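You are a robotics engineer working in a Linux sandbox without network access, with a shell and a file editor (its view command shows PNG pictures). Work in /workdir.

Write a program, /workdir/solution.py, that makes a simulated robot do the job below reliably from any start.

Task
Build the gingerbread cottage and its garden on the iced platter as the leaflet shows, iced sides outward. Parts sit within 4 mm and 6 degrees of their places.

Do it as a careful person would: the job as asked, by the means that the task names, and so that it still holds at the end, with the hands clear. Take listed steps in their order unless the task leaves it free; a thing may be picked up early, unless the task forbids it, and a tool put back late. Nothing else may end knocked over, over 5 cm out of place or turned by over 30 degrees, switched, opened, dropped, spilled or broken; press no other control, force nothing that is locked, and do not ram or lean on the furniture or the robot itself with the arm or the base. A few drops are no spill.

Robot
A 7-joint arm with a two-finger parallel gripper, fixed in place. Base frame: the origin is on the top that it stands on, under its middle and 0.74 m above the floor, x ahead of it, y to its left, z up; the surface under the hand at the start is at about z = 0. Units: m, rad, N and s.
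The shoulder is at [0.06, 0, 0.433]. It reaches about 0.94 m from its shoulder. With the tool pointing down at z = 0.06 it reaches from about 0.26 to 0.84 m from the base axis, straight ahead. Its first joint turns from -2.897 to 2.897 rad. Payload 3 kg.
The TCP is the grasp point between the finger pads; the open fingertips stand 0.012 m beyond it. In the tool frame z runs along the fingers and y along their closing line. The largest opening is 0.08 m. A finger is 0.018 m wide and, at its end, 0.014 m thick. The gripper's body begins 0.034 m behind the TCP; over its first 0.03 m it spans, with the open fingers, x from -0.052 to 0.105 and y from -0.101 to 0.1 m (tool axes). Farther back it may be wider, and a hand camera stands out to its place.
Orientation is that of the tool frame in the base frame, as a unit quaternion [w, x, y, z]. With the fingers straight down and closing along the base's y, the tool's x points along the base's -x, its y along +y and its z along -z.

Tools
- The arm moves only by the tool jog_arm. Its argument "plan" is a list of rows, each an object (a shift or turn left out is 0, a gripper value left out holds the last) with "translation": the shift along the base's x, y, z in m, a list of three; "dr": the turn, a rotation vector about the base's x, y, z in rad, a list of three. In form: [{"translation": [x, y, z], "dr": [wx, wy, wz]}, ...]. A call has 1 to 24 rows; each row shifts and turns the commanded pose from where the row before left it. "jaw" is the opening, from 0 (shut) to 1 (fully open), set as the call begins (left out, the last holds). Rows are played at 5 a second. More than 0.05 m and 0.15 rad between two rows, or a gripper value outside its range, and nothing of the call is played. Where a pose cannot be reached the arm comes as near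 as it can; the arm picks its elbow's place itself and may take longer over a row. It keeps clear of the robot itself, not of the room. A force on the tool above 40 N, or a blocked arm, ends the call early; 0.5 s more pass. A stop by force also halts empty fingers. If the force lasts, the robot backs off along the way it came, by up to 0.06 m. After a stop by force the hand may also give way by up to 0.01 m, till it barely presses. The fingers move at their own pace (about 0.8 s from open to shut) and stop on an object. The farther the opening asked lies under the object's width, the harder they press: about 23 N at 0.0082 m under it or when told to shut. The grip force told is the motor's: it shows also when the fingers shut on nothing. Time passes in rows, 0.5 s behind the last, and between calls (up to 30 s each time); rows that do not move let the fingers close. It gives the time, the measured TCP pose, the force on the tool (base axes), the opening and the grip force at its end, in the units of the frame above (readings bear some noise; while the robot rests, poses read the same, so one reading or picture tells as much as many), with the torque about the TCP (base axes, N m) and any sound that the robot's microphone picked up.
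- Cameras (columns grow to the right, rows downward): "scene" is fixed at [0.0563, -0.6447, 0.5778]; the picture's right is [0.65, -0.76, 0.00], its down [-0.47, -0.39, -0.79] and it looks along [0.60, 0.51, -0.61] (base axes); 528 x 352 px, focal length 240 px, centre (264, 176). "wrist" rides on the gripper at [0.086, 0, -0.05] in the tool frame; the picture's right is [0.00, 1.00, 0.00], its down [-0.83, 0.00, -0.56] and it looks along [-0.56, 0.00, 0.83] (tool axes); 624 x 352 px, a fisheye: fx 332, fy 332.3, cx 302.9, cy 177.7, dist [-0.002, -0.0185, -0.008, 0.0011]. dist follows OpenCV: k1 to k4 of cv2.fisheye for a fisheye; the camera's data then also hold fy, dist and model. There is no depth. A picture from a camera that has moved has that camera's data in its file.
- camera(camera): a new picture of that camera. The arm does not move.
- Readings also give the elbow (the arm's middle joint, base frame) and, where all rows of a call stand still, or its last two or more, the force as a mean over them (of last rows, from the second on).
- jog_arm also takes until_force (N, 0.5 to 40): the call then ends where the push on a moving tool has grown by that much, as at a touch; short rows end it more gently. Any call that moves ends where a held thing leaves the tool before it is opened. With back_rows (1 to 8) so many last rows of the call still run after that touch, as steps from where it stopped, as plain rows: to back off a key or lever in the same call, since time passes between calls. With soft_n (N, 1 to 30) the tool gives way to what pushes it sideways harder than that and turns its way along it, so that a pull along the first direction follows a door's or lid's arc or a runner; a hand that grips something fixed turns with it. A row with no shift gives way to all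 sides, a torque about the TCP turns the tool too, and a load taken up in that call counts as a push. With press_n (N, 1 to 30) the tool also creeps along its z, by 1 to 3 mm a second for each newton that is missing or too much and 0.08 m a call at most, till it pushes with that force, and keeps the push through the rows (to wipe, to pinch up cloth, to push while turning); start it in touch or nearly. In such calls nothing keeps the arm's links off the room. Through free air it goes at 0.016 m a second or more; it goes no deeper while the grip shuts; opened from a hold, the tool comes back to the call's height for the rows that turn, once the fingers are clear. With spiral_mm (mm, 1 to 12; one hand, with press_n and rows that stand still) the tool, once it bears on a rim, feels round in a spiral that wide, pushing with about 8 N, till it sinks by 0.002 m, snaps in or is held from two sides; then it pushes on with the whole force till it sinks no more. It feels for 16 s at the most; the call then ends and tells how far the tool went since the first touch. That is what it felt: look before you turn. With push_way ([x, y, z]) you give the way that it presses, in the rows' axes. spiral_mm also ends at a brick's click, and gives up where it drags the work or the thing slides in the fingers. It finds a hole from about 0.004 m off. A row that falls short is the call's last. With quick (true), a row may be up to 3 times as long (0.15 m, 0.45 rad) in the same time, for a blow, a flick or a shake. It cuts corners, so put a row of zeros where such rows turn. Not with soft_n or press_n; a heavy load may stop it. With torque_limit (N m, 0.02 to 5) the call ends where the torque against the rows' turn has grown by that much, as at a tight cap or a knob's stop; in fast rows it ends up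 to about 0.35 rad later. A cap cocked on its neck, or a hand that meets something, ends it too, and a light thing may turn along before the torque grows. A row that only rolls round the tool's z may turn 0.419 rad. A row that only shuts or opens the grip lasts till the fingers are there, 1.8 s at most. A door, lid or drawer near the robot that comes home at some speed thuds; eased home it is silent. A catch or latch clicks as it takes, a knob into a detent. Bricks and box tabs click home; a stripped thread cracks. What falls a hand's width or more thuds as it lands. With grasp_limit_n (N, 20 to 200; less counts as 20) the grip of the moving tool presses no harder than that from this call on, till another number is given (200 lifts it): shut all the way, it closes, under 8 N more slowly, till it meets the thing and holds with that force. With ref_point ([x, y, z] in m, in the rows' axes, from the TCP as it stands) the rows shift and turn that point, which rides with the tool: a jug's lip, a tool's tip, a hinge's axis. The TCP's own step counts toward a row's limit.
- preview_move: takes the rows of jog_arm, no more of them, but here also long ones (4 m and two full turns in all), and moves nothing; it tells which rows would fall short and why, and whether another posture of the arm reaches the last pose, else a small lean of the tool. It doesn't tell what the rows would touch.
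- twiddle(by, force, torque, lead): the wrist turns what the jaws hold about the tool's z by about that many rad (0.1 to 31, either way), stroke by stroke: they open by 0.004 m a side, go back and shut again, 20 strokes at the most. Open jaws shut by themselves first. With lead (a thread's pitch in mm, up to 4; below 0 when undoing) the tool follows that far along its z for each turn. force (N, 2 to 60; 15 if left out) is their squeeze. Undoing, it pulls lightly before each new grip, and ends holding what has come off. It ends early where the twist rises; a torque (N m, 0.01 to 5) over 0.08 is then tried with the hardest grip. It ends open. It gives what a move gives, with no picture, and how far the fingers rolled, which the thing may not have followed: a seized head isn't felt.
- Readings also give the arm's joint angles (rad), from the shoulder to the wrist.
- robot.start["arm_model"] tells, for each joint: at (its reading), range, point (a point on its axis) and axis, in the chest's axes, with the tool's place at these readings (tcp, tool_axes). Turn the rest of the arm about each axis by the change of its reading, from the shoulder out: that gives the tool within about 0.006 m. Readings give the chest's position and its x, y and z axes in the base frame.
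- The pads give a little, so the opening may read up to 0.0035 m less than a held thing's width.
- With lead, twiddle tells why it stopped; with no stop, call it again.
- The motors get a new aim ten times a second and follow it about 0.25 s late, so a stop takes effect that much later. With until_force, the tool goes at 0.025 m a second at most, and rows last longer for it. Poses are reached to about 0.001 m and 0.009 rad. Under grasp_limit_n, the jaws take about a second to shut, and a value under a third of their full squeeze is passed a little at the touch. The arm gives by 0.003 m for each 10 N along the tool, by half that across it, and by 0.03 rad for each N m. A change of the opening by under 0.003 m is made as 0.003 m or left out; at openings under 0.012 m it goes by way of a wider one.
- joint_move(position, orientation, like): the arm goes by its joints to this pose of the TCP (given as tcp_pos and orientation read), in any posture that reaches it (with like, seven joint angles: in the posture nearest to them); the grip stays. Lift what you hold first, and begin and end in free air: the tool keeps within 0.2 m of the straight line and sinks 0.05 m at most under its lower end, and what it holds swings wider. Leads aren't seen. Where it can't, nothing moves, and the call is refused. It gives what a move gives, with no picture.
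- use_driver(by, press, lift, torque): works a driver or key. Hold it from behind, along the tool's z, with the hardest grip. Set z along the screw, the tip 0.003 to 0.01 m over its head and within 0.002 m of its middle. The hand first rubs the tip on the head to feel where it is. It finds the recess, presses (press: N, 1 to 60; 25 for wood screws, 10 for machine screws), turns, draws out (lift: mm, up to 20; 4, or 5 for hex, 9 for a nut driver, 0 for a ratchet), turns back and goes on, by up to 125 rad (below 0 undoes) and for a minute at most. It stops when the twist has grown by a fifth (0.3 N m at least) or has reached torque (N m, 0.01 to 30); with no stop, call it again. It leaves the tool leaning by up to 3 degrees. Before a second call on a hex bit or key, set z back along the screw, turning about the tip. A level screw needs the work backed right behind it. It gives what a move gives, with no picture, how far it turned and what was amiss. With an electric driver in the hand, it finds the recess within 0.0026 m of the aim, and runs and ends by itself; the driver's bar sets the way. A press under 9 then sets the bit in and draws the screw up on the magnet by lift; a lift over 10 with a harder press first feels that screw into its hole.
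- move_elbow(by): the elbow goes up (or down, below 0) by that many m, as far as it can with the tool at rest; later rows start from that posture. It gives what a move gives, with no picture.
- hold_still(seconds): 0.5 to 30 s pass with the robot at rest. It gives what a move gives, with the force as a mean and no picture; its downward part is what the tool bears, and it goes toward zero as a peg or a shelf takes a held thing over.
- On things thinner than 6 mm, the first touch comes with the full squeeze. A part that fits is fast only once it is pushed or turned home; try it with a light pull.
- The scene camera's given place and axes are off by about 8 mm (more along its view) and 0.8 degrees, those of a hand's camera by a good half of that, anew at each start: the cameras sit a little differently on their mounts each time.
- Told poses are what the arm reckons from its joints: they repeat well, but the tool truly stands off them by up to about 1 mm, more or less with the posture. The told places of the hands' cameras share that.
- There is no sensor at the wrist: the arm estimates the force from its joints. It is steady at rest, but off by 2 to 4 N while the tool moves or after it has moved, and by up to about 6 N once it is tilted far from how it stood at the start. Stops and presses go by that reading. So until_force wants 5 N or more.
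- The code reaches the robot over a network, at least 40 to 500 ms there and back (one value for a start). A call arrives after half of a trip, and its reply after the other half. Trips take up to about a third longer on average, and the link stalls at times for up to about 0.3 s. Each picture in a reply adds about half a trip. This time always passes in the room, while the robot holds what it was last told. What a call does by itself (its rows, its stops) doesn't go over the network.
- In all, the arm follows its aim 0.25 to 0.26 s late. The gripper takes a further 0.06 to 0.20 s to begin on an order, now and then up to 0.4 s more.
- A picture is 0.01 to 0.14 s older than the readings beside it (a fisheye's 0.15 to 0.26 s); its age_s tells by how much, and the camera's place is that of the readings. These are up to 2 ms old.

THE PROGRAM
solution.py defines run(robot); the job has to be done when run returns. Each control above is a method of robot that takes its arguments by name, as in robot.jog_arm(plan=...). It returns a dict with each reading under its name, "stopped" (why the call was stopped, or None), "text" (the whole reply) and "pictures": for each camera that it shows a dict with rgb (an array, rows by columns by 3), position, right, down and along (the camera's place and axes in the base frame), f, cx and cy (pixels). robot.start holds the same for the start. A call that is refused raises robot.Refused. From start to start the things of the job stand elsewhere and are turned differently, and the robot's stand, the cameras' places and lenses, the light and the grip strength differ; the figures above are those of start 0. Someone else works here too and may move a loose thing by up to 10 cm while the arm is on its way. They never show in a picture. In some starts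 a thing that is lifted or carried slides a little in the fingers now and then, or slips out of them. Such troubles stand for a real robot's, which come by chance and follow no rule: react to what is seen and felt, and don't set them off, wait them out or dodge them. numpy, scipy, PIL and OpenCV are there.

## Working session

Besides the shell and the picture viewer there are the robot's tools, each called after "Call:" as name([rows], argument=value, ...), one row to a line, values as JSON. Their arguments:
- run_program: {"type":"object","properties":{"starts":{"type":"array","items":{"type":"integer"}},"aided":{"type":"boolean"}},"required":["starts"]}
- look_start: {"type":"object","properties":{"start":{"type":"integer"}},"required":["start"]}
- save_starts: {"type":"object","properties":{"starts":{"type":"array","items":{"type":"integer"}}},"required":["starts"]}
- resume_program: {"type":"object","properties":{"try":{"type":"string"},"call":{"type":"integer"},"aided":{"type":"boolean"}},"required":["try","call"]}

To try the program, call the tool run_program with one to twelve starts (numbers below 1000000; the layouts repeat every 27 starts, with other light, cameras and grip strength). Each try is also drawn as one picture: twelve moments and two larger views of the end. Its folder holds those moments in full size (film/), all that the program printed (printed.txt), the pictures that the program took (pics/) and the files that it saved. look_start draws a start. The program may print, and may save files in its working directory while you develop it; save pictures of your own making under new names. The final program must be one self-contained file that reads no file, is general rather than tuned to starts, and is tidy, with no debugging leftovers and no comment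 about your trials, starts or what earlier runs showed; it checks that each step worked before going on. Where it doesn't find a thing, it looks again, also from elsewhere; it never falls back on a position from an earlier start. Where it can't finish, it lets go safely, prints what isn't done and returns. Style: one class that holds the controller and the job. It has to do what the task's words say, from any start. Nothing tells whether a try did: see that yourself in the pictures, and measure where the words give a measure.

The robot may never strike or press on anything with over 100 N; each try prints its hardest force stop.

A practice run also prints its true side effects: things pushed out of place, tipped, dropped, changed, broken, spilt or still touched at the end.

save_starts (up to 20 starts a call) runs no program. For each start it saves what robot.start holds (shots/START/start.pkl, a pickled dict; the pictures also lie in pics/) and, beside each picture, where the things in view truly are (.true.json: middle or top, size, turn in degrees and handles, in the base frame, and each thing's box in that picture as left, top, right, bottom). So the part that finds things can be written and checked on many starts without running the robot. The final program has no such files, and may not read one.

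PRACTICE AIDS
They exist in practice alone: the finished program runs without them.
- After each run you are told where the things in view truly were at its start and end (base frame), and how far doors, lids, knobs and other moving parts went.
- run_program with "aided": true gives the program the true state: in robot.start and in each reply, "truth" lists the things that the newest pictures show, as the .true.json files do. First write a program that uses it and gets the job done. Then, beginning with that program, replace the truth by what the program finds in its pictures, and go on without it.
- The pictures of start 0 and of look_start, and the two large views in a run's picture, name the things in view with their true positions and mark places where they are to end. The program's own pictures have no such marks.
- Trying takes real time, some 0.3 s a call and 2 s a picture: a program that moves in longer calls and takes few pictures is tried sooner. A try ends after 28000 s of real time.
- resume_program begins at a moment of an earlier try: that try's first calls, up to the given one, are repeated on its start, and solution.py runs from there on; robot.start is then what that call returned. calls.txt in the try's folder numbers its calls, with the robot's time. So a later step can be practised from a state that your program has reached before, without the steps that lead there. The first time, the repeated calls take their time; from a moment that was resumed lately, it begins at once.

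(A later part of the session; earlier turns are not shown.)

View /workdir/v.png

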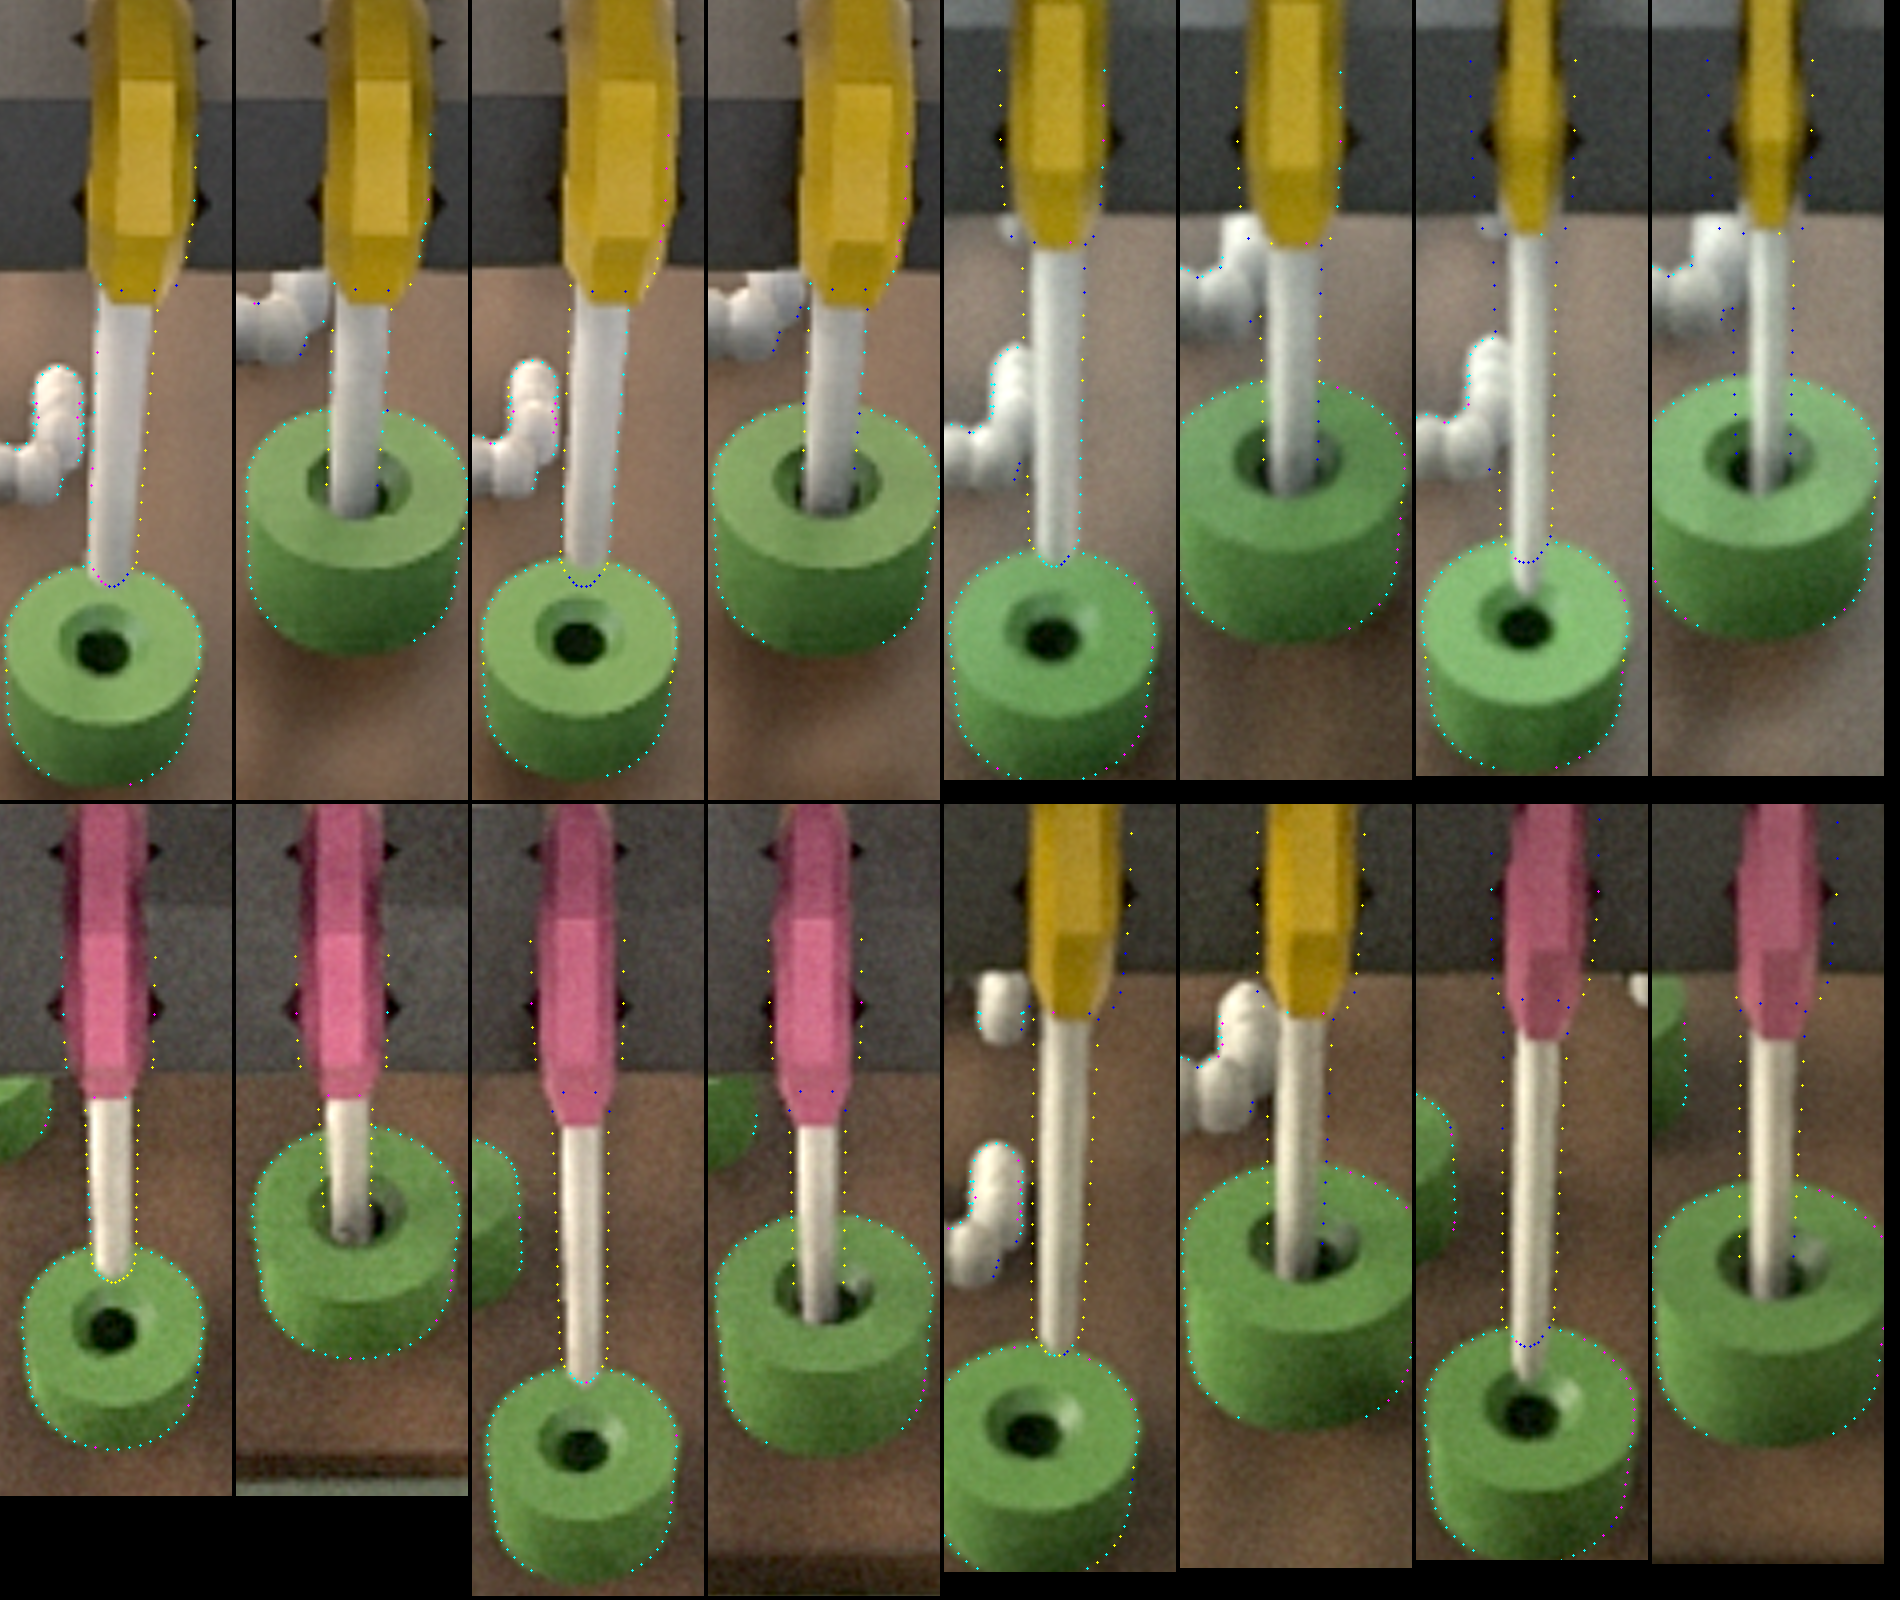

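```bash
cd /workdir; wc -l src/*.py; cat src/a_head.py src/b_cam.py
```

```text
  225 src/a_head.py
  177 src/b_cam.py
   90 src/c_kit.py
  143 src/c_search.py
  552 src/d_class.py
   64 src/e_dev.py
    4 src/e_run.py
   21 src/x1.py
   43 src/x2.py
 1319 total
"""Builds the gingerbread cottage and its garden on the iced platter.

Lengths are in mm, poses are 4 x 4 matrices in the base frame.  Every part is a union of
convex solids; the same model serves to find it in the hand camera's pictures, to keep the
hand clear of it and to check where it sits.  A part's frame has its origin in the middle of
its foot, x out of its iced face, y along its foot and z up.  The platter's frame has its
origin on the table under its middle, x toward the garden front and y along its long side.
"""
from functools import lru_cache
from itertools import combinations, product

import cv2
import numpy as np
from scipy import ndimage
from scipy.optimize import least_squares
from scipy.spatial import ConvexHull
from scipy.spatial.transform import Rotation

inv = np.linalg.inv
norm = np.linalg.norm
UP = np.array([0.0, 0.0, 1.0])


class Record:
    """A bundle of named values."""

    def __init__(self, **values):
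        self.__dict__.update(values)


def frame(x=0, y=0, z=0, yaw=0, pitch=0, roll=0):
    pose = np.eye(4)
    pose[:3, :3] = Rotation.from_euler("ZYX", [yaw, pitch, roll], degrees=True).as_matrix()
    pose[:3, 3] = x, y, z
    return pose


def carry_points(pose, points):
    return np.asarray(points) @ pose[:3, :3].T + pose[:3, 3]


def shifted(pose, shift):
    return frame(*shift) @ pose


def twist(step, about=(0, 0, 0)):
    """The motion by step (a shift and a rotation vector) about a point."""
    pose = np.eye(4)
    pose[:3, :3] = cv2.Rodrigues(np.array(step[3:], float))[0]
    pose[:3, 3] = step[:3] + np.asarray(about) - pose[:3, :3] @ about
    return pose


def turn_between(start, end):
    return Rotation.from_matrix(end[:3, :3] @ start[:3, :3].T).as_rotvec()


def motion(start, end):
    return np.r_[(end - start)[:3, 3], turn_between(start, end)]


def gap(first, second, at=(0, 0, 0)):
    """Distance (mm, at a point of the body) and angle (degrees) between two poses."""
    return (norm(carry_points(first, at) - carry_points(second, at)),
            np.degrees(norm(turn_between(first, second))))


def unit(vectors):
    return vectors / np.maximum(norm(vectors, axis=-1, keepdims=True), 1e-9)


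# ---------------------------------------------------------------- shapes

DOUGH, ICING, GREEN, YELLOW, PINK, WOOD, BOARD, OTHER = range(8)


def solid(corners, colour, step=2.5):
    """A convex solid: its planes, and points along its edges with the two faces that meet there."""
    hull = ConvexHull(corners)
    edges = []
    for i, neighbours in enumerate(hull.neighbors):
        for k, j in enumerate(neighbours):
            first, second = hull.equations[i, :3], hull.equations[j, :3]
            if i < j and first @ second < 0.9999:
                a, b = hull.points[np.delete(hull.simplices[i], k)]
                count = int(np.ceil(norm(b - a) / step))
                edges += [(a + (b - a) * (n + 0.5) / count, unit(b - a), first, second) for n in range(count)]
    centre = (hull.min_bound + hull.max_bound) / 2
    return Record(planes=np.unique(hull.equations.round(5), axis=0), edges=np.array(edges), colour=colour,
                  corners=hull.points[hull.vertices], low=hull.min_bound, high=hull.max_bound,
                  centre=centre, radius=norm(hull.points - centre, axis=1).max())


def box(xs, ys, zs, colour, step=4):
    return solid(list(product(xs, ys, zs)), colour, step)


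def slab(outline, colour=DOUGH, half=4.0, bevel=0.8):
    """A convex piece of a plate with bevelled edges, from its outline in (y, z)."""
    outline = np.array(outline, float)
    outline = outline[ConvexHull(outline).vertices]
    along = unit(np.roll(outline, -1, 0) - outline)
    after = along[:, ::-1] * [-1, 1]
    before = np.roll(after, 1, 0)
    inset = outline + bevel * (before + after) / (1 + (before * after).sum(1, keepdims=True))
    return solid([(side * x, y, z) for side in (-1, 1) for x, ring in ((half - bevel, outline), (half, inset))
                  for y, z in ring], colour)


def turned(profile, colour, at=(0, 0, 0), sides=16):
    """A solid of revolution about z, from (radius, z) pairs."""
    angles = np.arange(sides) * 2 * np.pi / sides
    return solid([(r * np.cos(a) + at[0], r * np.sin(a) + at[1], z + at[2]) for r, z in profile for a in angles], colour)


def mirrored(*outlines):
    return [slab([(side * y, z) for y, z in outline]) for outline in outlines for side in (-1, 1)]


def rectangle(y0, y1, z0, z1):
    return [(y0, z0), (y1, z0), (y1, z1), (y0, z1)]


def depth_inside(solids, points):
    """How deep points lie in a union of solids (below zero: about how far outside)."""
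    return np.max([-(points @ s.planes[:, :3].T + s.planes[:, 3]).max(-1) for s in solids], axis=0)


def shape(solids):
    edges = np.concatenate([s.edges for s in solids])
    colours = np.concatenate([np.full(len(s.edges), s.colour) for s in solids])
    corners = np.concatenate([s.corners for s in solids])
    low, high = corners.min(0), corners.max(0)
    cloud = np.r_[corners, edges[:, 0]]
    cloud = cloud[np.unique(np.round(cloud / 2), axis=0, return_index=True)[1]]
    return Record(solids=solids, edges=edges, colours=colours, corners=corners, cloud=cloud, low=low, high=high,
                  centre=(low + high) / 2, radius=norm(high - low) / 2)


def clearance(movers, obstacles, enough):
    """The least distance between two lists of bodies, up to enough."""
    for mover, obstacle in product(movers, obstacles):
        apart = norm(centre_of(mover) - centre_of(obstacle)) - mover.shape.radius - obstacle.shape.radius
        for one, other in ((mover, obstacle), (obstacle, mover)) if apart < enough else ():
            points = carry_points(inv(other.pose) @ one.pose, one.shape.cloud)
            points = points[((points > other.shape.low - enough) & (points < other.shape.high + enough)).all(1)]
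            if len(points):
                low, high = points.min(0) - max(enough, 0), points.max(0) + max(enough, 0)
                near = [s for s in other.shape.solids if (s.high > low).all() and (s.low < high).all()]
                enough = min(enough, -depth_inside(near, points).max()) if near else enough
    return enough


def centre_of(body):
    return carry_points(body.pose, body.shape.centre)


def gable(door):
    middle = [slab([(-35.3, 45), (35.3, 45), (35.3, 82.7), (0, 118), (-35.3, 82.7)])]
    sides = mirrored([(44.7, 0), (62, 0), (62, 56), (44.7, 73.3)], [(60, 51), (70.3, 61.3), (65, 66.6), (54.7, 56.3)])
    if door:
        return shape(middle + sides + mirrored(rectangle(13, 62, 0, 32), rectangle(13, 35.3, 0, 60),
                                               [(13, 34), (20, 34), (20, 50), (2, 50), (2, 45)]))
    return shape(middle + sides + [slab(rectangle(-62, 62, 0, 32)), slab(rectangle(-35.3, 35.3, 0, 60))])


def wall():
    return shape([slab(rectangle(-58, 58, 34, 66)), slab(rectangle(-33.3, 33.3, 0, 66))] + mirrored(rectangle(42.7, 58, 0, 66)))


def tree(forked):
    crown = [(28 * np.cos(a), 60 + 28 * np.sin(a)) for a in np.radians(np.linspace(-80.3, 80.3, 13))]
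    sides = mirrored(crown[:-1] + [(7, 87), (4.7, 85)], rectangle(4.7, 12, 0, 45), [(4.7, 0), (22, 0), (22, 10), (12, 20), (4.7, 20)])
    bridge = rectangle(-12, 12, 0, 43) if forked else [(-12, 45), (12, 45), (12, 84), (4.7, 87.6), (-4.7, 87.6), (-12, 84)]
    return shape(sides + [slab(bridge)])


def fence():
    pickets = [slab([(y - 7.5, 0), (y + 7.5, 0), (y + 7.5, 29.5), (y, 38.5), (y - 7.5, 29.5)]) for y in (-22.5, -7.5, 7.5, 22.5)]
    return shape(pickets + [slab(rectangle(-30, 30, 0, 29.5))])


def lollipop(colour):
    head = [(13 * np.sin(a), 55 + 13 * np.cos(a)) for a in np.radians(np.arange(0, 360, 45))]
    return shape([slab(head, colour, half=3.3), turned([(1.3, 0), (2.5, 3), (2.5, 45)], ICING)])


def candy_stick():
    angles = np.radians(np.arange(0, 360, 15))
    return shape([solid([(6 * np.sin(a), y, 6 + 6 * np.cos(a)) for y in (-60, 60) for a in angles], ICING)])


def rails(half):
    return shape([solid([(side * x, y, z) for y in (-half, half) for x, z in ((4.7, 0), (4.7, 10), (12.7, 10), (12.7, 0))],
                        WOOD) for side in (-1, 1)])


SOCKETS = [(-63, -45, 66.2), (13, -45, 66.2), (-40, 100, 26.1), (73, -95, 34.2), (73, 5, 34.2)]
GUMDROPS = [(60, 75), (40, 118)]
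BOARD_TOP, PLATTER_TOP = 12.0, 24.0
BEADS = np.array([(x + dx, y + end * (half - dy), 26.8) for x, y, half in SOCKETS for end in (-1, 1)
                  for dx, dy in [(side * 8.1, 6.5 + 4.3 * k) for side in (-1, 1) for k in range(3)]
                  + [(5.1 * k, 0) for k in (-1, 0, 1)]])


def platter():
    bead = [(3.65 * np.cos(a), 5.6 * np.sin(a)) for a in np.radians([-30, 0, 25, 50, 75])]
    return shape([box((-95, 95), (-140, 140), (BOARD_TOP, PLATTER_TOP), WOOD)]
                 + [turned(bead, ICING, at, 10) for at in BEADS]
                 + [turned([(11, 24), (11, 38)], GREEN, (x, y, 0), 24) for x, y in GUMDROPS])


@lru_cache(maxsize=None)
def fingers(opening):
    return shape([solid([(x * wide, side * (opening / 2 + y), z) for x in (-1, 1)
                         for wide, thick, z in ((9, 14, 12), (11, 24, -34)) for y in (0, thick)], OTHER)
                  for side in (-1, 1)])


PALM = shape([box(xs, (-half, half), zs, OTHER, 8) for xs, half, zs in (
    ((-26, 26), 101, (-64, -34)), ((-33, 33), 101, (-110, -64)), ((-52, 105), 13, (-64, -34)),
    ((60, 105), 35, (-90, -34)), ((-55, 70), 50, (-270, -64)))])
ARM_LINK = shape([turned([(40, -55), (70, -20), (70, 20), (40, 55)], OTHER, sides=6)])
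LEAFLET_ROOM = shape([solid([(x, y, z) for y in (-300, 350) for x, z in ((-128, 0), (-262, 268), (-420, 268), (-420, 0))],
                            OTHER, 15)])


# ---------------------------------------------------------------- pictures

def make_view(picture, mount):
    """A hand camera picture with its lens and its pose, corrected by the camera's mounting error."""
    u, _, v = np.linalg.svd(np.array([picture["right"], picture["down"], picture["along"]]).T)
    told = frame(*np.array(picture["position"]) * 1000)
    told[:3, :3] = u @ v
    return Record(told=told, pose=told @ mount, rgb=np.asarray(picture["rgb"], np.float32),
                  focal=np.array([picture["f"], picture.get("fy", picture["f"])]),
                  middle=np.array([picture["cx"], picture["cy"]]), lens=np.r_[np.array(picture["dist"])[::-1], 1])


def project(view, points):
    local = (points - view.pose[:3, 3]) @ view.pose[:3, :3]
    radius = np.maximum(np.hypot(local[..., 0], local[..., 1]), 1e-9)
    angle = np.minimum(np.arctan2(radius, local[..., 2]), 1.45)
    return local[..., :2] * (angle * np.polyval(view.lens, angle * angle) / radius)[..., None] * view.focal + view.middle


def rays_of(view, pixels):
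    flat = (pixels - view.middle) / view.focal
    angle = bent = norm(flat, axis=-1)
    for _ in range(6):
        angle = bent / np.polyval(view.lens, np.minimum(angle, 1.45) ** 2)
    return np.concatenate([unit(flat) * np.sin(angle)[..., None], np.cos(angle)[..., None]], -1) @ view.pose[:3, :3].T


def in_picture(view, pixels, border=3):
    return ((pixels > border) & (pixels < np.array(view.rgb.shape[1::-1]) - 1 - border)).all(-1)


def read(image, pixels):
    return ndimage.map_coordinates(image, [pixels[..., 1], pixels[..., 0]], order=1, mode="nearest")


def cast(eye, rays, bodies):
    """Distance to, body index of and colour of what each ray meets first."""
    depth, owner, colour = np.full(len(rays), np.inf), np.full(len(rays), -1), np.full(len(rays), OTHER)

    def passing(origin, directions, ball):
        toward = ball.centre - origin
        return np.flatnonzero(directions @ toward > np.sqrt(toward @ toward - ball.radius ** 2)
                              if norm(toward) > ball.radius else np.ones(len(directions), bool))

    for index, body in enumerate(bodies):
        origin, local = carry_points(inv(body.pose), eye), rays @ body.pose[:3, :3]
        near = passing(origin, local, body.shape)
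        local = local[near]
        for piece in body.shape.solids if len(near) else []:
            some = passing(origin, local, piece)
            if len(some):
                rate = local[some] @ piece.planes[:, :3].T
                reach = -(piece.planes[:, :3] @ origin + piece.planes[:, 3]) / np.where(rate == 0, 1e-12, rate)
                enter, leave = np.where(rate < 0, reach, 0).max(1), np.where(rate >= 0, reach, np.inf).min(1)
                hit = (enter < leave) & (enter < depth[near[some]])
                which = near[some[hit]]
                depth[which], owner[which], colour[which] = enter[hit], index, piece.colour
    return depth, owner, colour


def render(view, bodies, step=2):
    """What the model expects at every step-th pixel."""
    rows, columns = view.rgb.shape[:2]
    pixels = np.stack(np.meshgrid(np.arange(0, columns, step), np.arange(0, rows, step)), -1)
    layers = cast(view.pose[:3, 3], rays_of(view, pixels.reshape(-1, 2)), bodies)
    return [layer.reshape(pixels.shape[:2]) for layer in layers]


def ramp(value, low, high):
    return np.clip((value - low) / (high - low), 0, 1)


def classify(view, board_colour):
    """Adds to a view how much each pixel looks like each colour of the kit, judged against the board."""
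    view.tone = (cv2.GaussianBlur(view.rgb, (0, 0), 0.7) + 2) / (board_colour + 2)
    red, blue = (np.log(view.tone[..., k] / view.tone[..., 1]) for k in (0, 2))
    view.like = {BOARD: ramp(red, 0.08, 0.33), DOUGH: ramp(red, 0.46, 0.58) * ramp(-blue, 0.18, 0.38),
                 ICING: ramp(-red, -0.45, -0.3) * ramp(np.log(view.tone[..., 2]), -0.5, 0.7),
                 GREEN: ramp(-red, 0.02, 0.2) * ramp(-blue, 0.1, 0.35),
                 YELLOW: ramp(-blue, 0.5, 0.85) * ramp(-red, -0.56, -0.46) * ramp(red, 0.1, 0.25),
                 PINK: ramp(red, 0.45, 0.65) * ramp(blue, 0.12, 0.3)}
    return view


def outline_of(view, body, bodies):
    """The body's silhouette points that stand out against what lies behind them."""
    eye = view.pose[:3, 3]
    edges = body.shape.edges @ body.pose[:3, :3].T
    sight = edges[:, 0] + body.pose[:3, 3] - eye
    keep = ((edges[:, 2] * sight).sum(1) * (edges[:, 3] * sight).sum(1) < 0) & (body.shape.colours < WOOD)
    edges, sight, colours = edges[keep], sight[keep], body.shape.colours[keep]
    normal = np.cross(edges[:, 1], unit(sight))
    keep = (norm(normal, axis=1) > 0.25) & in_picture(view, project(view, eye + sight))
    edges, sight, colours, normal = edges[keep], sight[keep], colours[keep], unit(normal[keep])
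    normal *= np.sign((normal * (edges[:, 2] + edges[:, 3])).sum(1))[:, None]
    distance = norm(sight, axis=1)
    aside = normal * distance[:, None] / view.focal[0]
    depth, _, colour = cast(eye, unit(np.r_[sight - 0.3 * aside, sight + 2 * aside]), bodies)
    depth, behind = depth.reshape(2, -1), colour.reshape(2, -1)[1]
    keep = (depth[0] > distance - 10) & (depth[1] > distance - 0.5) & (behind != colours)
    colours = np.where((colours == DOUGH) & (behind == BOARD), BOARD, colours)
    return eye + sight[keep], normal[keep], edges[keep, 1], colours[keep]


def match_outline(view, body, bodies, reach):
    """Looks for the silhouette in the picture, up to reach pixels across it."""
    points, normal, tangent, colours = outline_of(view, body, bodies)
    pixels = project(view, points)
    across = unit(project(view, points + 0.1 * tangent) - pixels)[:, ::-1] * [1, -1]
    scale = ((project(view, points + 0.1 * normal) - pixels) * across).sum(1) / 0.1
    across, scale = across * np.sign(scale)[:, None], abs(scale)
    steps = np.arange(-reach - 2, reach + 2.01, 0.5)
    lines = pixels[:, None] + steps[:, None] * across[:, None]
    like = np.zeros(lines.shape[:2])
    for colour in np.unique(colours):
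        like[colours == colour] = read(view.like[colour], lines[colours == colour])
    tone = np.stack([read(view.tone[..., k], lines) for k in range(3)], -1)
    drop = np.clip(like[:, :-6] - like[:, 6:], 0, 1)
    sharp = norm(tone[:, 2:-4] - tone[:, 4:-2], axis=-1) * np.minimum(drop, 0.4)
    steps = steps[3:-3]
    best = np.clip((drop * np.sqrt(sharp) * np.exp(-0.5 * (steps / reach) ** 2)).argmax(1), 2, len(steps) - 3)
    rows = np.arange(len(best))
    best = np.clip(best - 2 + sharp[rows[:, None], best[:, None] + np.arange(-2, 3)].argmax(1), 1, len(steps) - 2)
    a, b, c = (sharp[rows, best + k] for k in (-1, 0, 1))
    offset = steps[best] + np.clip(0.25 * (a - c) / np.minimum(a - 2 * b + c, -1e-9), -0.5, 0.5)
    found = (drop[rows, best] > 0.25) & (b >= a) & (b >= c)
    return Record(points=points[found], normal=normal[found], scale=scale[found], offset=offset[found],
                  expected=len(points), all=pixels)


def hand_in(view):
    return Record(shape=view.fingers, pose=view.pose @ view.to_tool)


def fit(views, free, scenery, reaches=(6, 4, 3, 2), drift=(1.0, 0.002)):
    """Moves the free bodies till their silhouettes lie on the pictures' edges.

    free lists (body, slack, pivot): the body may give by about slack (mm and rad along its own
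    axes) about that point of it.  Views after the first may give by drift, as the arm's told pose
    is a little off, and all of them by mount.  Sets each body's share of matched edge points.
    """
    first_view = 6 * len(free)
    slack = np.concatenate([give for _, give in free] + [np.repeat(drift, 3)] * len(views))
    total = np.zeros(len(slack))
    for reach in reaches:
        rows, offsets = [], []
        for k, view in enumerate(views):
            bodies = scenery + [body for body, _ in free] + [hand_in(view)]
            for i, (body, _) in enumerate(free):
                seen = match_outline(view, body, bodies, reach)
                pull = seen.normal * seen.scale[:, None]

                def moving(axes, about):
                    return np.c_[pull @ axes, np.cross(seen.points - about, pull) @ axes]

                row = np.zeros((len(pull), len(slack)))
                row[:, 6 * i:6 * i + 6] = moving(body.pose[:3, :3], centre_of(body))
                row[:, first_view + 6 * k:first_view + 6 * k + 6] = -moving(view.pose[:3, :3], view.pose[:3, 3])
                rows.append(row)
                offsets.append(seen.offset)
        rows, offsets = np.concatenate(rows) * slack, np.concatenate(offsets)
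        step = np.zeros(len(slack))
        for spread in np.geomspace(reach, max(0.6, reach / 5), 8):
            weighted = rows.T / (1 + ((offsets - rows @ step) / spread) ** 2) ** 2 / 2
            step = np.linalg.solve(weighted @ rows + np.eye(len(slack)), weighted @ offsets - total)
        total += step
        step = (step * slack).reshape(-1, 6)
        for (body, _), move in zip(free, step):
            body.pose = body.pose @ twist(move, body.shape.centre)
        for view, move in zip(views, step[len(free):]):
            view.pose = view.pose @ twist(move)
    for body, _ in free:
        seen = [match_outline(view, body, scenery + [b for b, _ in free] + [hand_in(view)], 3) for view in views]
        body.matched = sum((abs(s.offset) < 1.2).sum() for s in seen)
        body.share = body.matched / max(1, sum(s.expected for s in seen))
```

```bash
cd /workdir; cat src/c_kit.py src/c_search.py
```

```text
# ---------------------------------------------------------------- the kit and the leaflet's steps

def grip(at, along, closing, width):
    """A way to hold a part: the tool's pose in the part's frame, and the width between the pads."""
    pose = frame(*at)
    pose[:3, :3] = np.array([np.cross(closing, along), closing, along]).T
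    return Record(pose=pose, width=width, by_faces=abs(closing[0]) > 0.9)


def face_grips(spots, width=8):
    """Grips on the two faces, from (y, z, lean of the fingers in the part's plane)."""
    return [grip((0, mirror * y, z), np.array([0, mirror * np.sin(np.radians(lean)), -np.cos(np.radians(lean))]),
                 np.array([side, 0, 0]), width)
            for y, z, lean in spots for mirror in ((1, -1) if y or lean else (1,)) for side in (1, -1)]


def rim_grips(y, z, toward, width):
    """Grips across the rim at (y, z) for a part that lies flat; the fingers lean toward that direction."""
    grips, toward = [], np.array([0, *toward])
    for lean, face, side in product(np.radians([45, 35, 55, 25]), (1, -1), (1, -1)):
        out = np.array([face, 0, 0])
        along = toward * np.sin(lean) - out * np.cos(lean)
        corner = 12 * along - 9 * (toward * np.cos(lean) + out * np.sin(lean))
        grips.append(grip([0, y, z] - 3.5 * out - corner, along, side * np.cross(out, toward), width))
    return grips


def kind(body_shape, grips, count=1, colour=DOUGH, two_faced=True, rack=None):
    return Record(shape=body_shape, grips=grips, count=count, colour=colour, two_faced=two_faced, rack=rack)


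GABLE_GRIPS = face_grips([(0, 98, 0), (0, 98, 20), (-10, 90, 40), (-25, 70, 65)]) + rim_grips(0, 81.5, (0, -1), 70.6)
TREE_GRIPS = (face_grips([(-16, 72, 0), (-16, 72, 15), (-16, 72, 30), (-16, 68, 50)]) + rim_grips(0, 60, (0, -1), 56))
LOLLIPOP_GRIPS = face_grips([(0, 57, lean) for lean in (0, 15, 25, 35, 50)], 7) + rim_grips(0, 55, (0, -1), 26)
LONG_RACK, SHORT_RACK = rails(56), rails(26)
HOLDER = shape([turned([(10, 0), (10, 16)], WOOD)])
KINDS = {
    "door gable": kind(gable(True), GABLE_GRIPS, two_faced=False, rack=LONG_RACK),
    "heart gable": kind(gable(False), GABLE_GRIPS, two_faced=False, rack=LONG_RACK),
    "wall": kind(wall(), face_grips([(0, 60, 0), (0, 60, 20), (-50, 55, 45), (-50, 50, 65)])
                 + rim_grips(-25, 33, (1, 0), 66) + rim_grips(25, 33, (-1, 0), 66), 2, two_faced=False, rack=LONG_RACK),
    "roof": kind(shape([slab(rectangle(-60, 60, 0, 81))]),
                 face_grips([(0, 73, 0), (0, 73, 20), (-59, 55, 42), (-59, 55, 55), (-59, 45, 70)]),
                 2, two_faced=False, rack=LONG_RACK),
    "candy stick": kind(candy_stick(), face_grips([(0, 13.5, 0), (0, 14.5, 15), (0, 15.5, 30)], 12), colour=ICING),
    "forked tree": kind(tree(True), TREE_GRIPS, rack=SHORT_RACK),
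    "arched tree": kind(tree(False), TREE_GRIPS, rack=SHORT_RACK),
    "fence": kind(fence(), face_grips([(-8, 29, 0), (-8, 30, 15), (-22, 33, 28), (-20, 29, 40), (-20, 27, 50), (-20, 27, 60)])
                  + rim_grips(0, 22, (0, -1), 60), 2, rack=SHORT_RACK),
    "yellow lollipop": kind(lollipop(YELLOW), LOLLIPOP_GRIPS, colour=YELLOW, rack=HOLDER),
    "pink lollipop": kind(lollipop(PINK), LOLLIPOP_GRIPS, colour=PINK, rack=HOLDER),
}
LOOK_ALIKES = [{"door gable", "heart gable"}, {"forked tree", "arched tree"}]


def rolled_upright(stick):
    """The pose of a round stick, rolled about its length till its z points up."""
    pose, across = np.eye(4), unit(np.cross(stick.pose[:3, 1], UP))
    pose[:3] = np.array([across, stick.pose[:3, 1], np.cross(across, stick.pose[:3, 1]), centre_of(stick)]).T
    return pose @ frame(*-stick.shape.centre)


def place(name, pose, depth, way=UP, above=(0, 0, 0)):
    """Where a part belongs.  It comes in against way, is guided for the last depth mm,
    and first lands by above (in its own axes) off its place."""
    return Record(name=name, pose=pose, depth=depth, way=np.array(way), above=np.array(above))


def roof_place(side):
    pose = frame(-25, -45 + side * 60.8, 86.8, yaw=90 * side, pitch=-45)
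    return place("roof", pose, 10, pose[:3, 0], (0, 0, 3))


LEAFLET = [
    place("door gable", frame(13, -45, PLATTER_TOP), 9),
    place("heart gable", frame(-63, -45, PLATTER_TOP, yaw=180), 9),
    place("wall", frame(-25, -5, PLATTER_TOP, yaw=90), 83),
    place("wall", frame(-25, -85, PLATTER_TOP, yaw=-90), 83),
    roof_place(-1),
    roof_place(1),
    place("candy stick", frame(-25, -45, 144, yaw=90), 8),
    place("forked tree", frame(-40, 100, PLATTER_TOP), 9),
    place("arched tree", frame(-40, 100, PLATTER_TOP, yaw=90), 88),
    place("fence", frame(73, 5, PLATTER_TOP), 9),
    place("fence", frame(73, -95, PLATTER_TOP), 9),
    place("yellow lollipop", frame(*GUMDROPS[0], PLATTER_TOP), 14),
    place("pink lollipop", frame(*GUMDROPS[1], PLATTER_TOP), 14),
]


# ---------------------------------------------------------------- searching

def spot_platter(view):
    """The platter's rough pose from the pattern of its icing beads, and how well that fits."""
    cell, count, half = 4.0, 150, 42
    white = view.rgb.min(-1) + 2
    white = ramp(cv2.GaussianBlur(white, (0, 0), 1) / cv2.GaussianBlur(white, (0, 0), 10), 1.2, 2).astype(np.float32)
    steps = np.arange(-count, count + 1) * cell
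    xs, ys = np.meshgrid(steps + view.pose[0, 3], steps + view.pose[1, 3], indexing="ij")
    pixels = project(view, np.stack([xs, ys, np.full_like(xs, 29)], -1))
    top_view = cv2.GaussianBlur((read(white, pixels) * in_picture(view, pixels)).astype(np.float32), (0, 0), 1)
    best = (0, None)
    for yaw in range(0, 360, 2):
        pattern = np.zeros((2 * half + 1, 2 * half + 1), np.float32)
        np.add.at(pattern, tuple((np.round(carry_points(frame(yaw=yaw), BEADS)[:, :2] / cell).astype(int) + half).T), 1)
        pattern = cv2.GaussianBlur(pattern, (0, 0), 1.2)
        score = cv2.matchTemplate(top_view, pattern, cv2.TM_CCOEFF_NORMED)
        score *= cv2.matchTemplate(top_view, pattern, cv2.TM_CCORR) > 0.1 * pattern.sum()
        i, j = np.unravel_index(score.argmax(), score.shape)
        if score[i, j] > best[0]:
            best = (score[i, j], frame(xs[i + half, j + half], ys[i + half, j + half], 0, yaw))
    return best


def board_colour_in(view, platter_pose):
    beside = [(x, y, BOARD_TOP) for x in range(-80, 81, 10) for y in (-160, 160)] + [(115, y, BOARD_TOP) for y in range(-130, 131, 10)]
    pixels = project(view, carry_points(platter_pose, beside))
    return np.array([np.median(read(view.rgb[..., k], pixels[in_picture(view, pixels)])) for k in range(3)])


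def colour_masks(view):
    """Which pixels may show a part of each colour."""
    red = np.log(view.tone[..., 0] / view.tone[..., 1])
    dough = (view.like[DOUGH] > 0.3) | (view.like[GREEN] > 0.5)
    white = (view.like[ICING] > 0.6) & (red > 0.03) & (red < 0.27)
    masks = {DOUGH: dough, ICING: white, YELLOW: view.like[YELLOW] > 0.3, PINK: view.like[PINK] > 0.3}
    return {colour: cv2.dilate(cv2.morphologyEx(mask.astype(np.uint8), cv2.MORPH_CLOSE, np.ones((5, 5))), np.ones((2, 2)))
            for colour, mask in masks.items()}


def carve(views, known, leaflet, corner, size, cell=3.0):
    """For each colour, the cells of a box that look so from all sides and are not explained by known bodies."""
    counts = np.ceil(np.array(size) / cell).astype(int)
    points = carry_points(corner, np.indices(counts).reshape(3, -1).T * cell).astype(np.float32)
    colours = (DOUGH, ICING, YELLOW, PINK)
    misses, fresh = np.zeros((2, len(colours), len(points)), np.int8)
    for view in views:
        depth, owner, shown = render(view, known + [hand_in(view)])
        backed = (owner >= 0) & (render(view, [leaflet])[0] > depth)
        depth = ndimage.minimum_filter(depth, 3)
        masks = colour_masks(view)
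        alive = np.flatnonzero((misses < 2).any(0))
        pixels = project(view, points[alive])
        alive, (us, vs) = alive[in_picture(view, pixels)], np.round(pixels[in_picture(view, pixels)]).astype(int).T
        seen = norm(points[alive] - view.pose[:3, 3], axis=1) < depth[vs // 2, us // 2] + 2
        for k, colour in enumerate(colours):
            explained = ndimage.binary_dilation(np.isin(shown, (colour, GREEN)) | ~backed, iterations=2)[vs // 2, us // 2]
            misses[k, alive] += seen & (masks[colour][vs, us] == 0)
            fresh[k, alive] += seen & (masks[colour][vs, us] > 0) & ~explained
    full = (fresh >= 2) * np.where(misses == 0, 1, 0.5 * (misses == 1) * (fresh >= 4))
    grids = [np.pad(grid.reshape(counts)[1:-2, 1:-2, 1:-2], (1, 2)).astype(np.float32) for grid in full]
    return Record(corner=corner, cell=cell, grids=dict(zip(colours, grids)))


@lru_cache(maxsize=None)
def probes(name):
    """Points in a part's middle plane: inside it, with their colours, and just outside its outline."""
    body = KINDS[name].shape
    step = 2 if len(body.solids) < 3 and KINDS[name].colour != DOUGH else 3
    points = np.array([(0, y, z) for y in np.arange(-78, 79, step) for z in np.arange(-9, 129, step)], float)
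    depths = np.array([depth_inside([s], points) for s in body.solids])
    inside, outside = np.flatnonzero(depths.max(0) > 1.5), np.flatnonzero((depths.max(0) < -2.5) & (depths.max(0) > -7))
    outside = outside[points[outside, 2] > 10] if KINDS[name].rack else outside
    inside, outside = (np.random.default_rng(0).permutation(some)[:110] for some in (inside, outside))
    return points[inside], np.array([s.colour for s in body.solids])[depths.argmax(0)[inside]], points[outside]


def seek(name, hull, upright, rng, tried=()):
    """The pose in which a part fills the carved cells best, other than the tried ones: a random search that narrows down."""
    inside, colours, outside = probes(name)
    main, centre = KINDS[name].colour, KINDS[name].shape.centre
    grids = {colour: ndimage.uniform_filter(hull.grids[colour], 2, origin=-1) for colour in np.unique(colours)}
    cells = np.argwhere(hull.grids[main] == 1) * hull.cell
    if not len(cells):
        return 0, None

    def filled(colour, points):
        index = (points / hull.cell).astype(int)
        return grids[colour][tuple(np.clip(index[..., k], 0, grids[colour].shape[k] - 1) for k in range(3))].mean(1)

    def rate(turns, places):
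        at = lambda points: np.einsum("nij,pj->npi", turns, points - centre, optimize=True) + places[:, None]
        score = np.mean([filled(c, at(inside[colours == c])) for c in grids], axis=0) - filled(main, at(outside))
        for pose in (inv(hull.corner) @ pose for pose in tried):
            alike = (abs(turns[:, :, 0] @ pose[:3, 0]) > 0.95) & (turns[:, :, 2] @ pose[:3, 2] > 0.95)
            score[alike & (norm(places - carry_points(pose, centre), axis=1) < 20)] = -1
        return score

    count, free = 20000, not upright
    angles = np.c_[rng.uniform(0, 360, count), rng.choice([0, 90, -90, 45, -45], count) + rng.normal(0, 15, count),
                   rng.choice([0, 0, 0, 45, -45, 90, -90, 180], count)]
    turns = Rotation.from_euler("ZYX", angles * (1, free, free), degrees=True)
    places = cells[rng.integers(len(cells), size=count)] - turns.apply(rng.choice(inside[colours == main], count) - centre)
    in_rack = upright and KINDS[name].rack is not None
    if in_rack:
        places[:, 2] = centre[2] + BOARD_TOP
    for spread in np.geomspace(6, 0.7, 12):
        scores = rate(turns.as_matrix(), places)
        order = np.argsort(-scores)
        distinct = order[np.sort(np.unique(np.round(places[order] / (4 * spread)), axis=0, return_index=True)[1])]
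        parents = np.repeat(distinct[:50], 40)
        noise = rng.normal(0, spread, (len(parents), 6)) * [1, 1, not in_rack, free, free, 1]
        noise[::40] = 0
        turns = Rotation.from_rotvec(noise[:, 3:] / KINDS[name].shape.radius) * turns[parents]
        places = places[parents] + noise[:, :3]
    pose = frame(*places[0])
    pose[:3, :3] = turns[0].as_matrix()
    return scores.max(), hull.corner @ pose @ frame(*-centre)


def erase(hull, body, margin):
    for grid in hull.grids.values():
        cells = np.argwhere(grid > 0)
        near = depth_inside(body.shape.solids, carry_points(inv(body.pose) @ hull.corner, cells * hull.cell)) > -margin
        grid[tuple(cells[near].T)] = 0


def iced_side(part, views, bodies):
    """+1 or -1: which face of a part shows the thin white lines."""
    inside = np.array(list(product([0], np.arange(-55, 56, 2.0), np.arange(14, 112, 2.0))))
    inside = inside[depth_inside(part.shape.solids, inside) > 3.5]
    samples = {1: [], -1: []}
    for view, side in product(views, samples):
        sight = carry_points(part.pose, inside + [4.5 * side, 0, 0]) - view.pose[:3, 3]
        pixels = project(view, view.pose[:3, 3] + sight)
        clear = cast(view.pose[:3, 3], unit(sight), bodies + [hand_in(view)])[0] > norm(sight, axis=1)
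        clear &= in_picture(view, pixels) & (unit(sight) @ part.pose[:3, 0] * side < -0.2)
        blue = view.tone[..., 2]
        samples[side] += list(read(blue / cv2.morphologyEx(blue, cv2.MORPH_OPEN, np.ones((7, 7))), pixels[clear]) > 2.2)
    white = {side: (np.sum(found) + 0.03 * 100) / (len(found) + 100) for side, found in samples.items()}
    return 1 if white[1] >= white[-1] else -1
```

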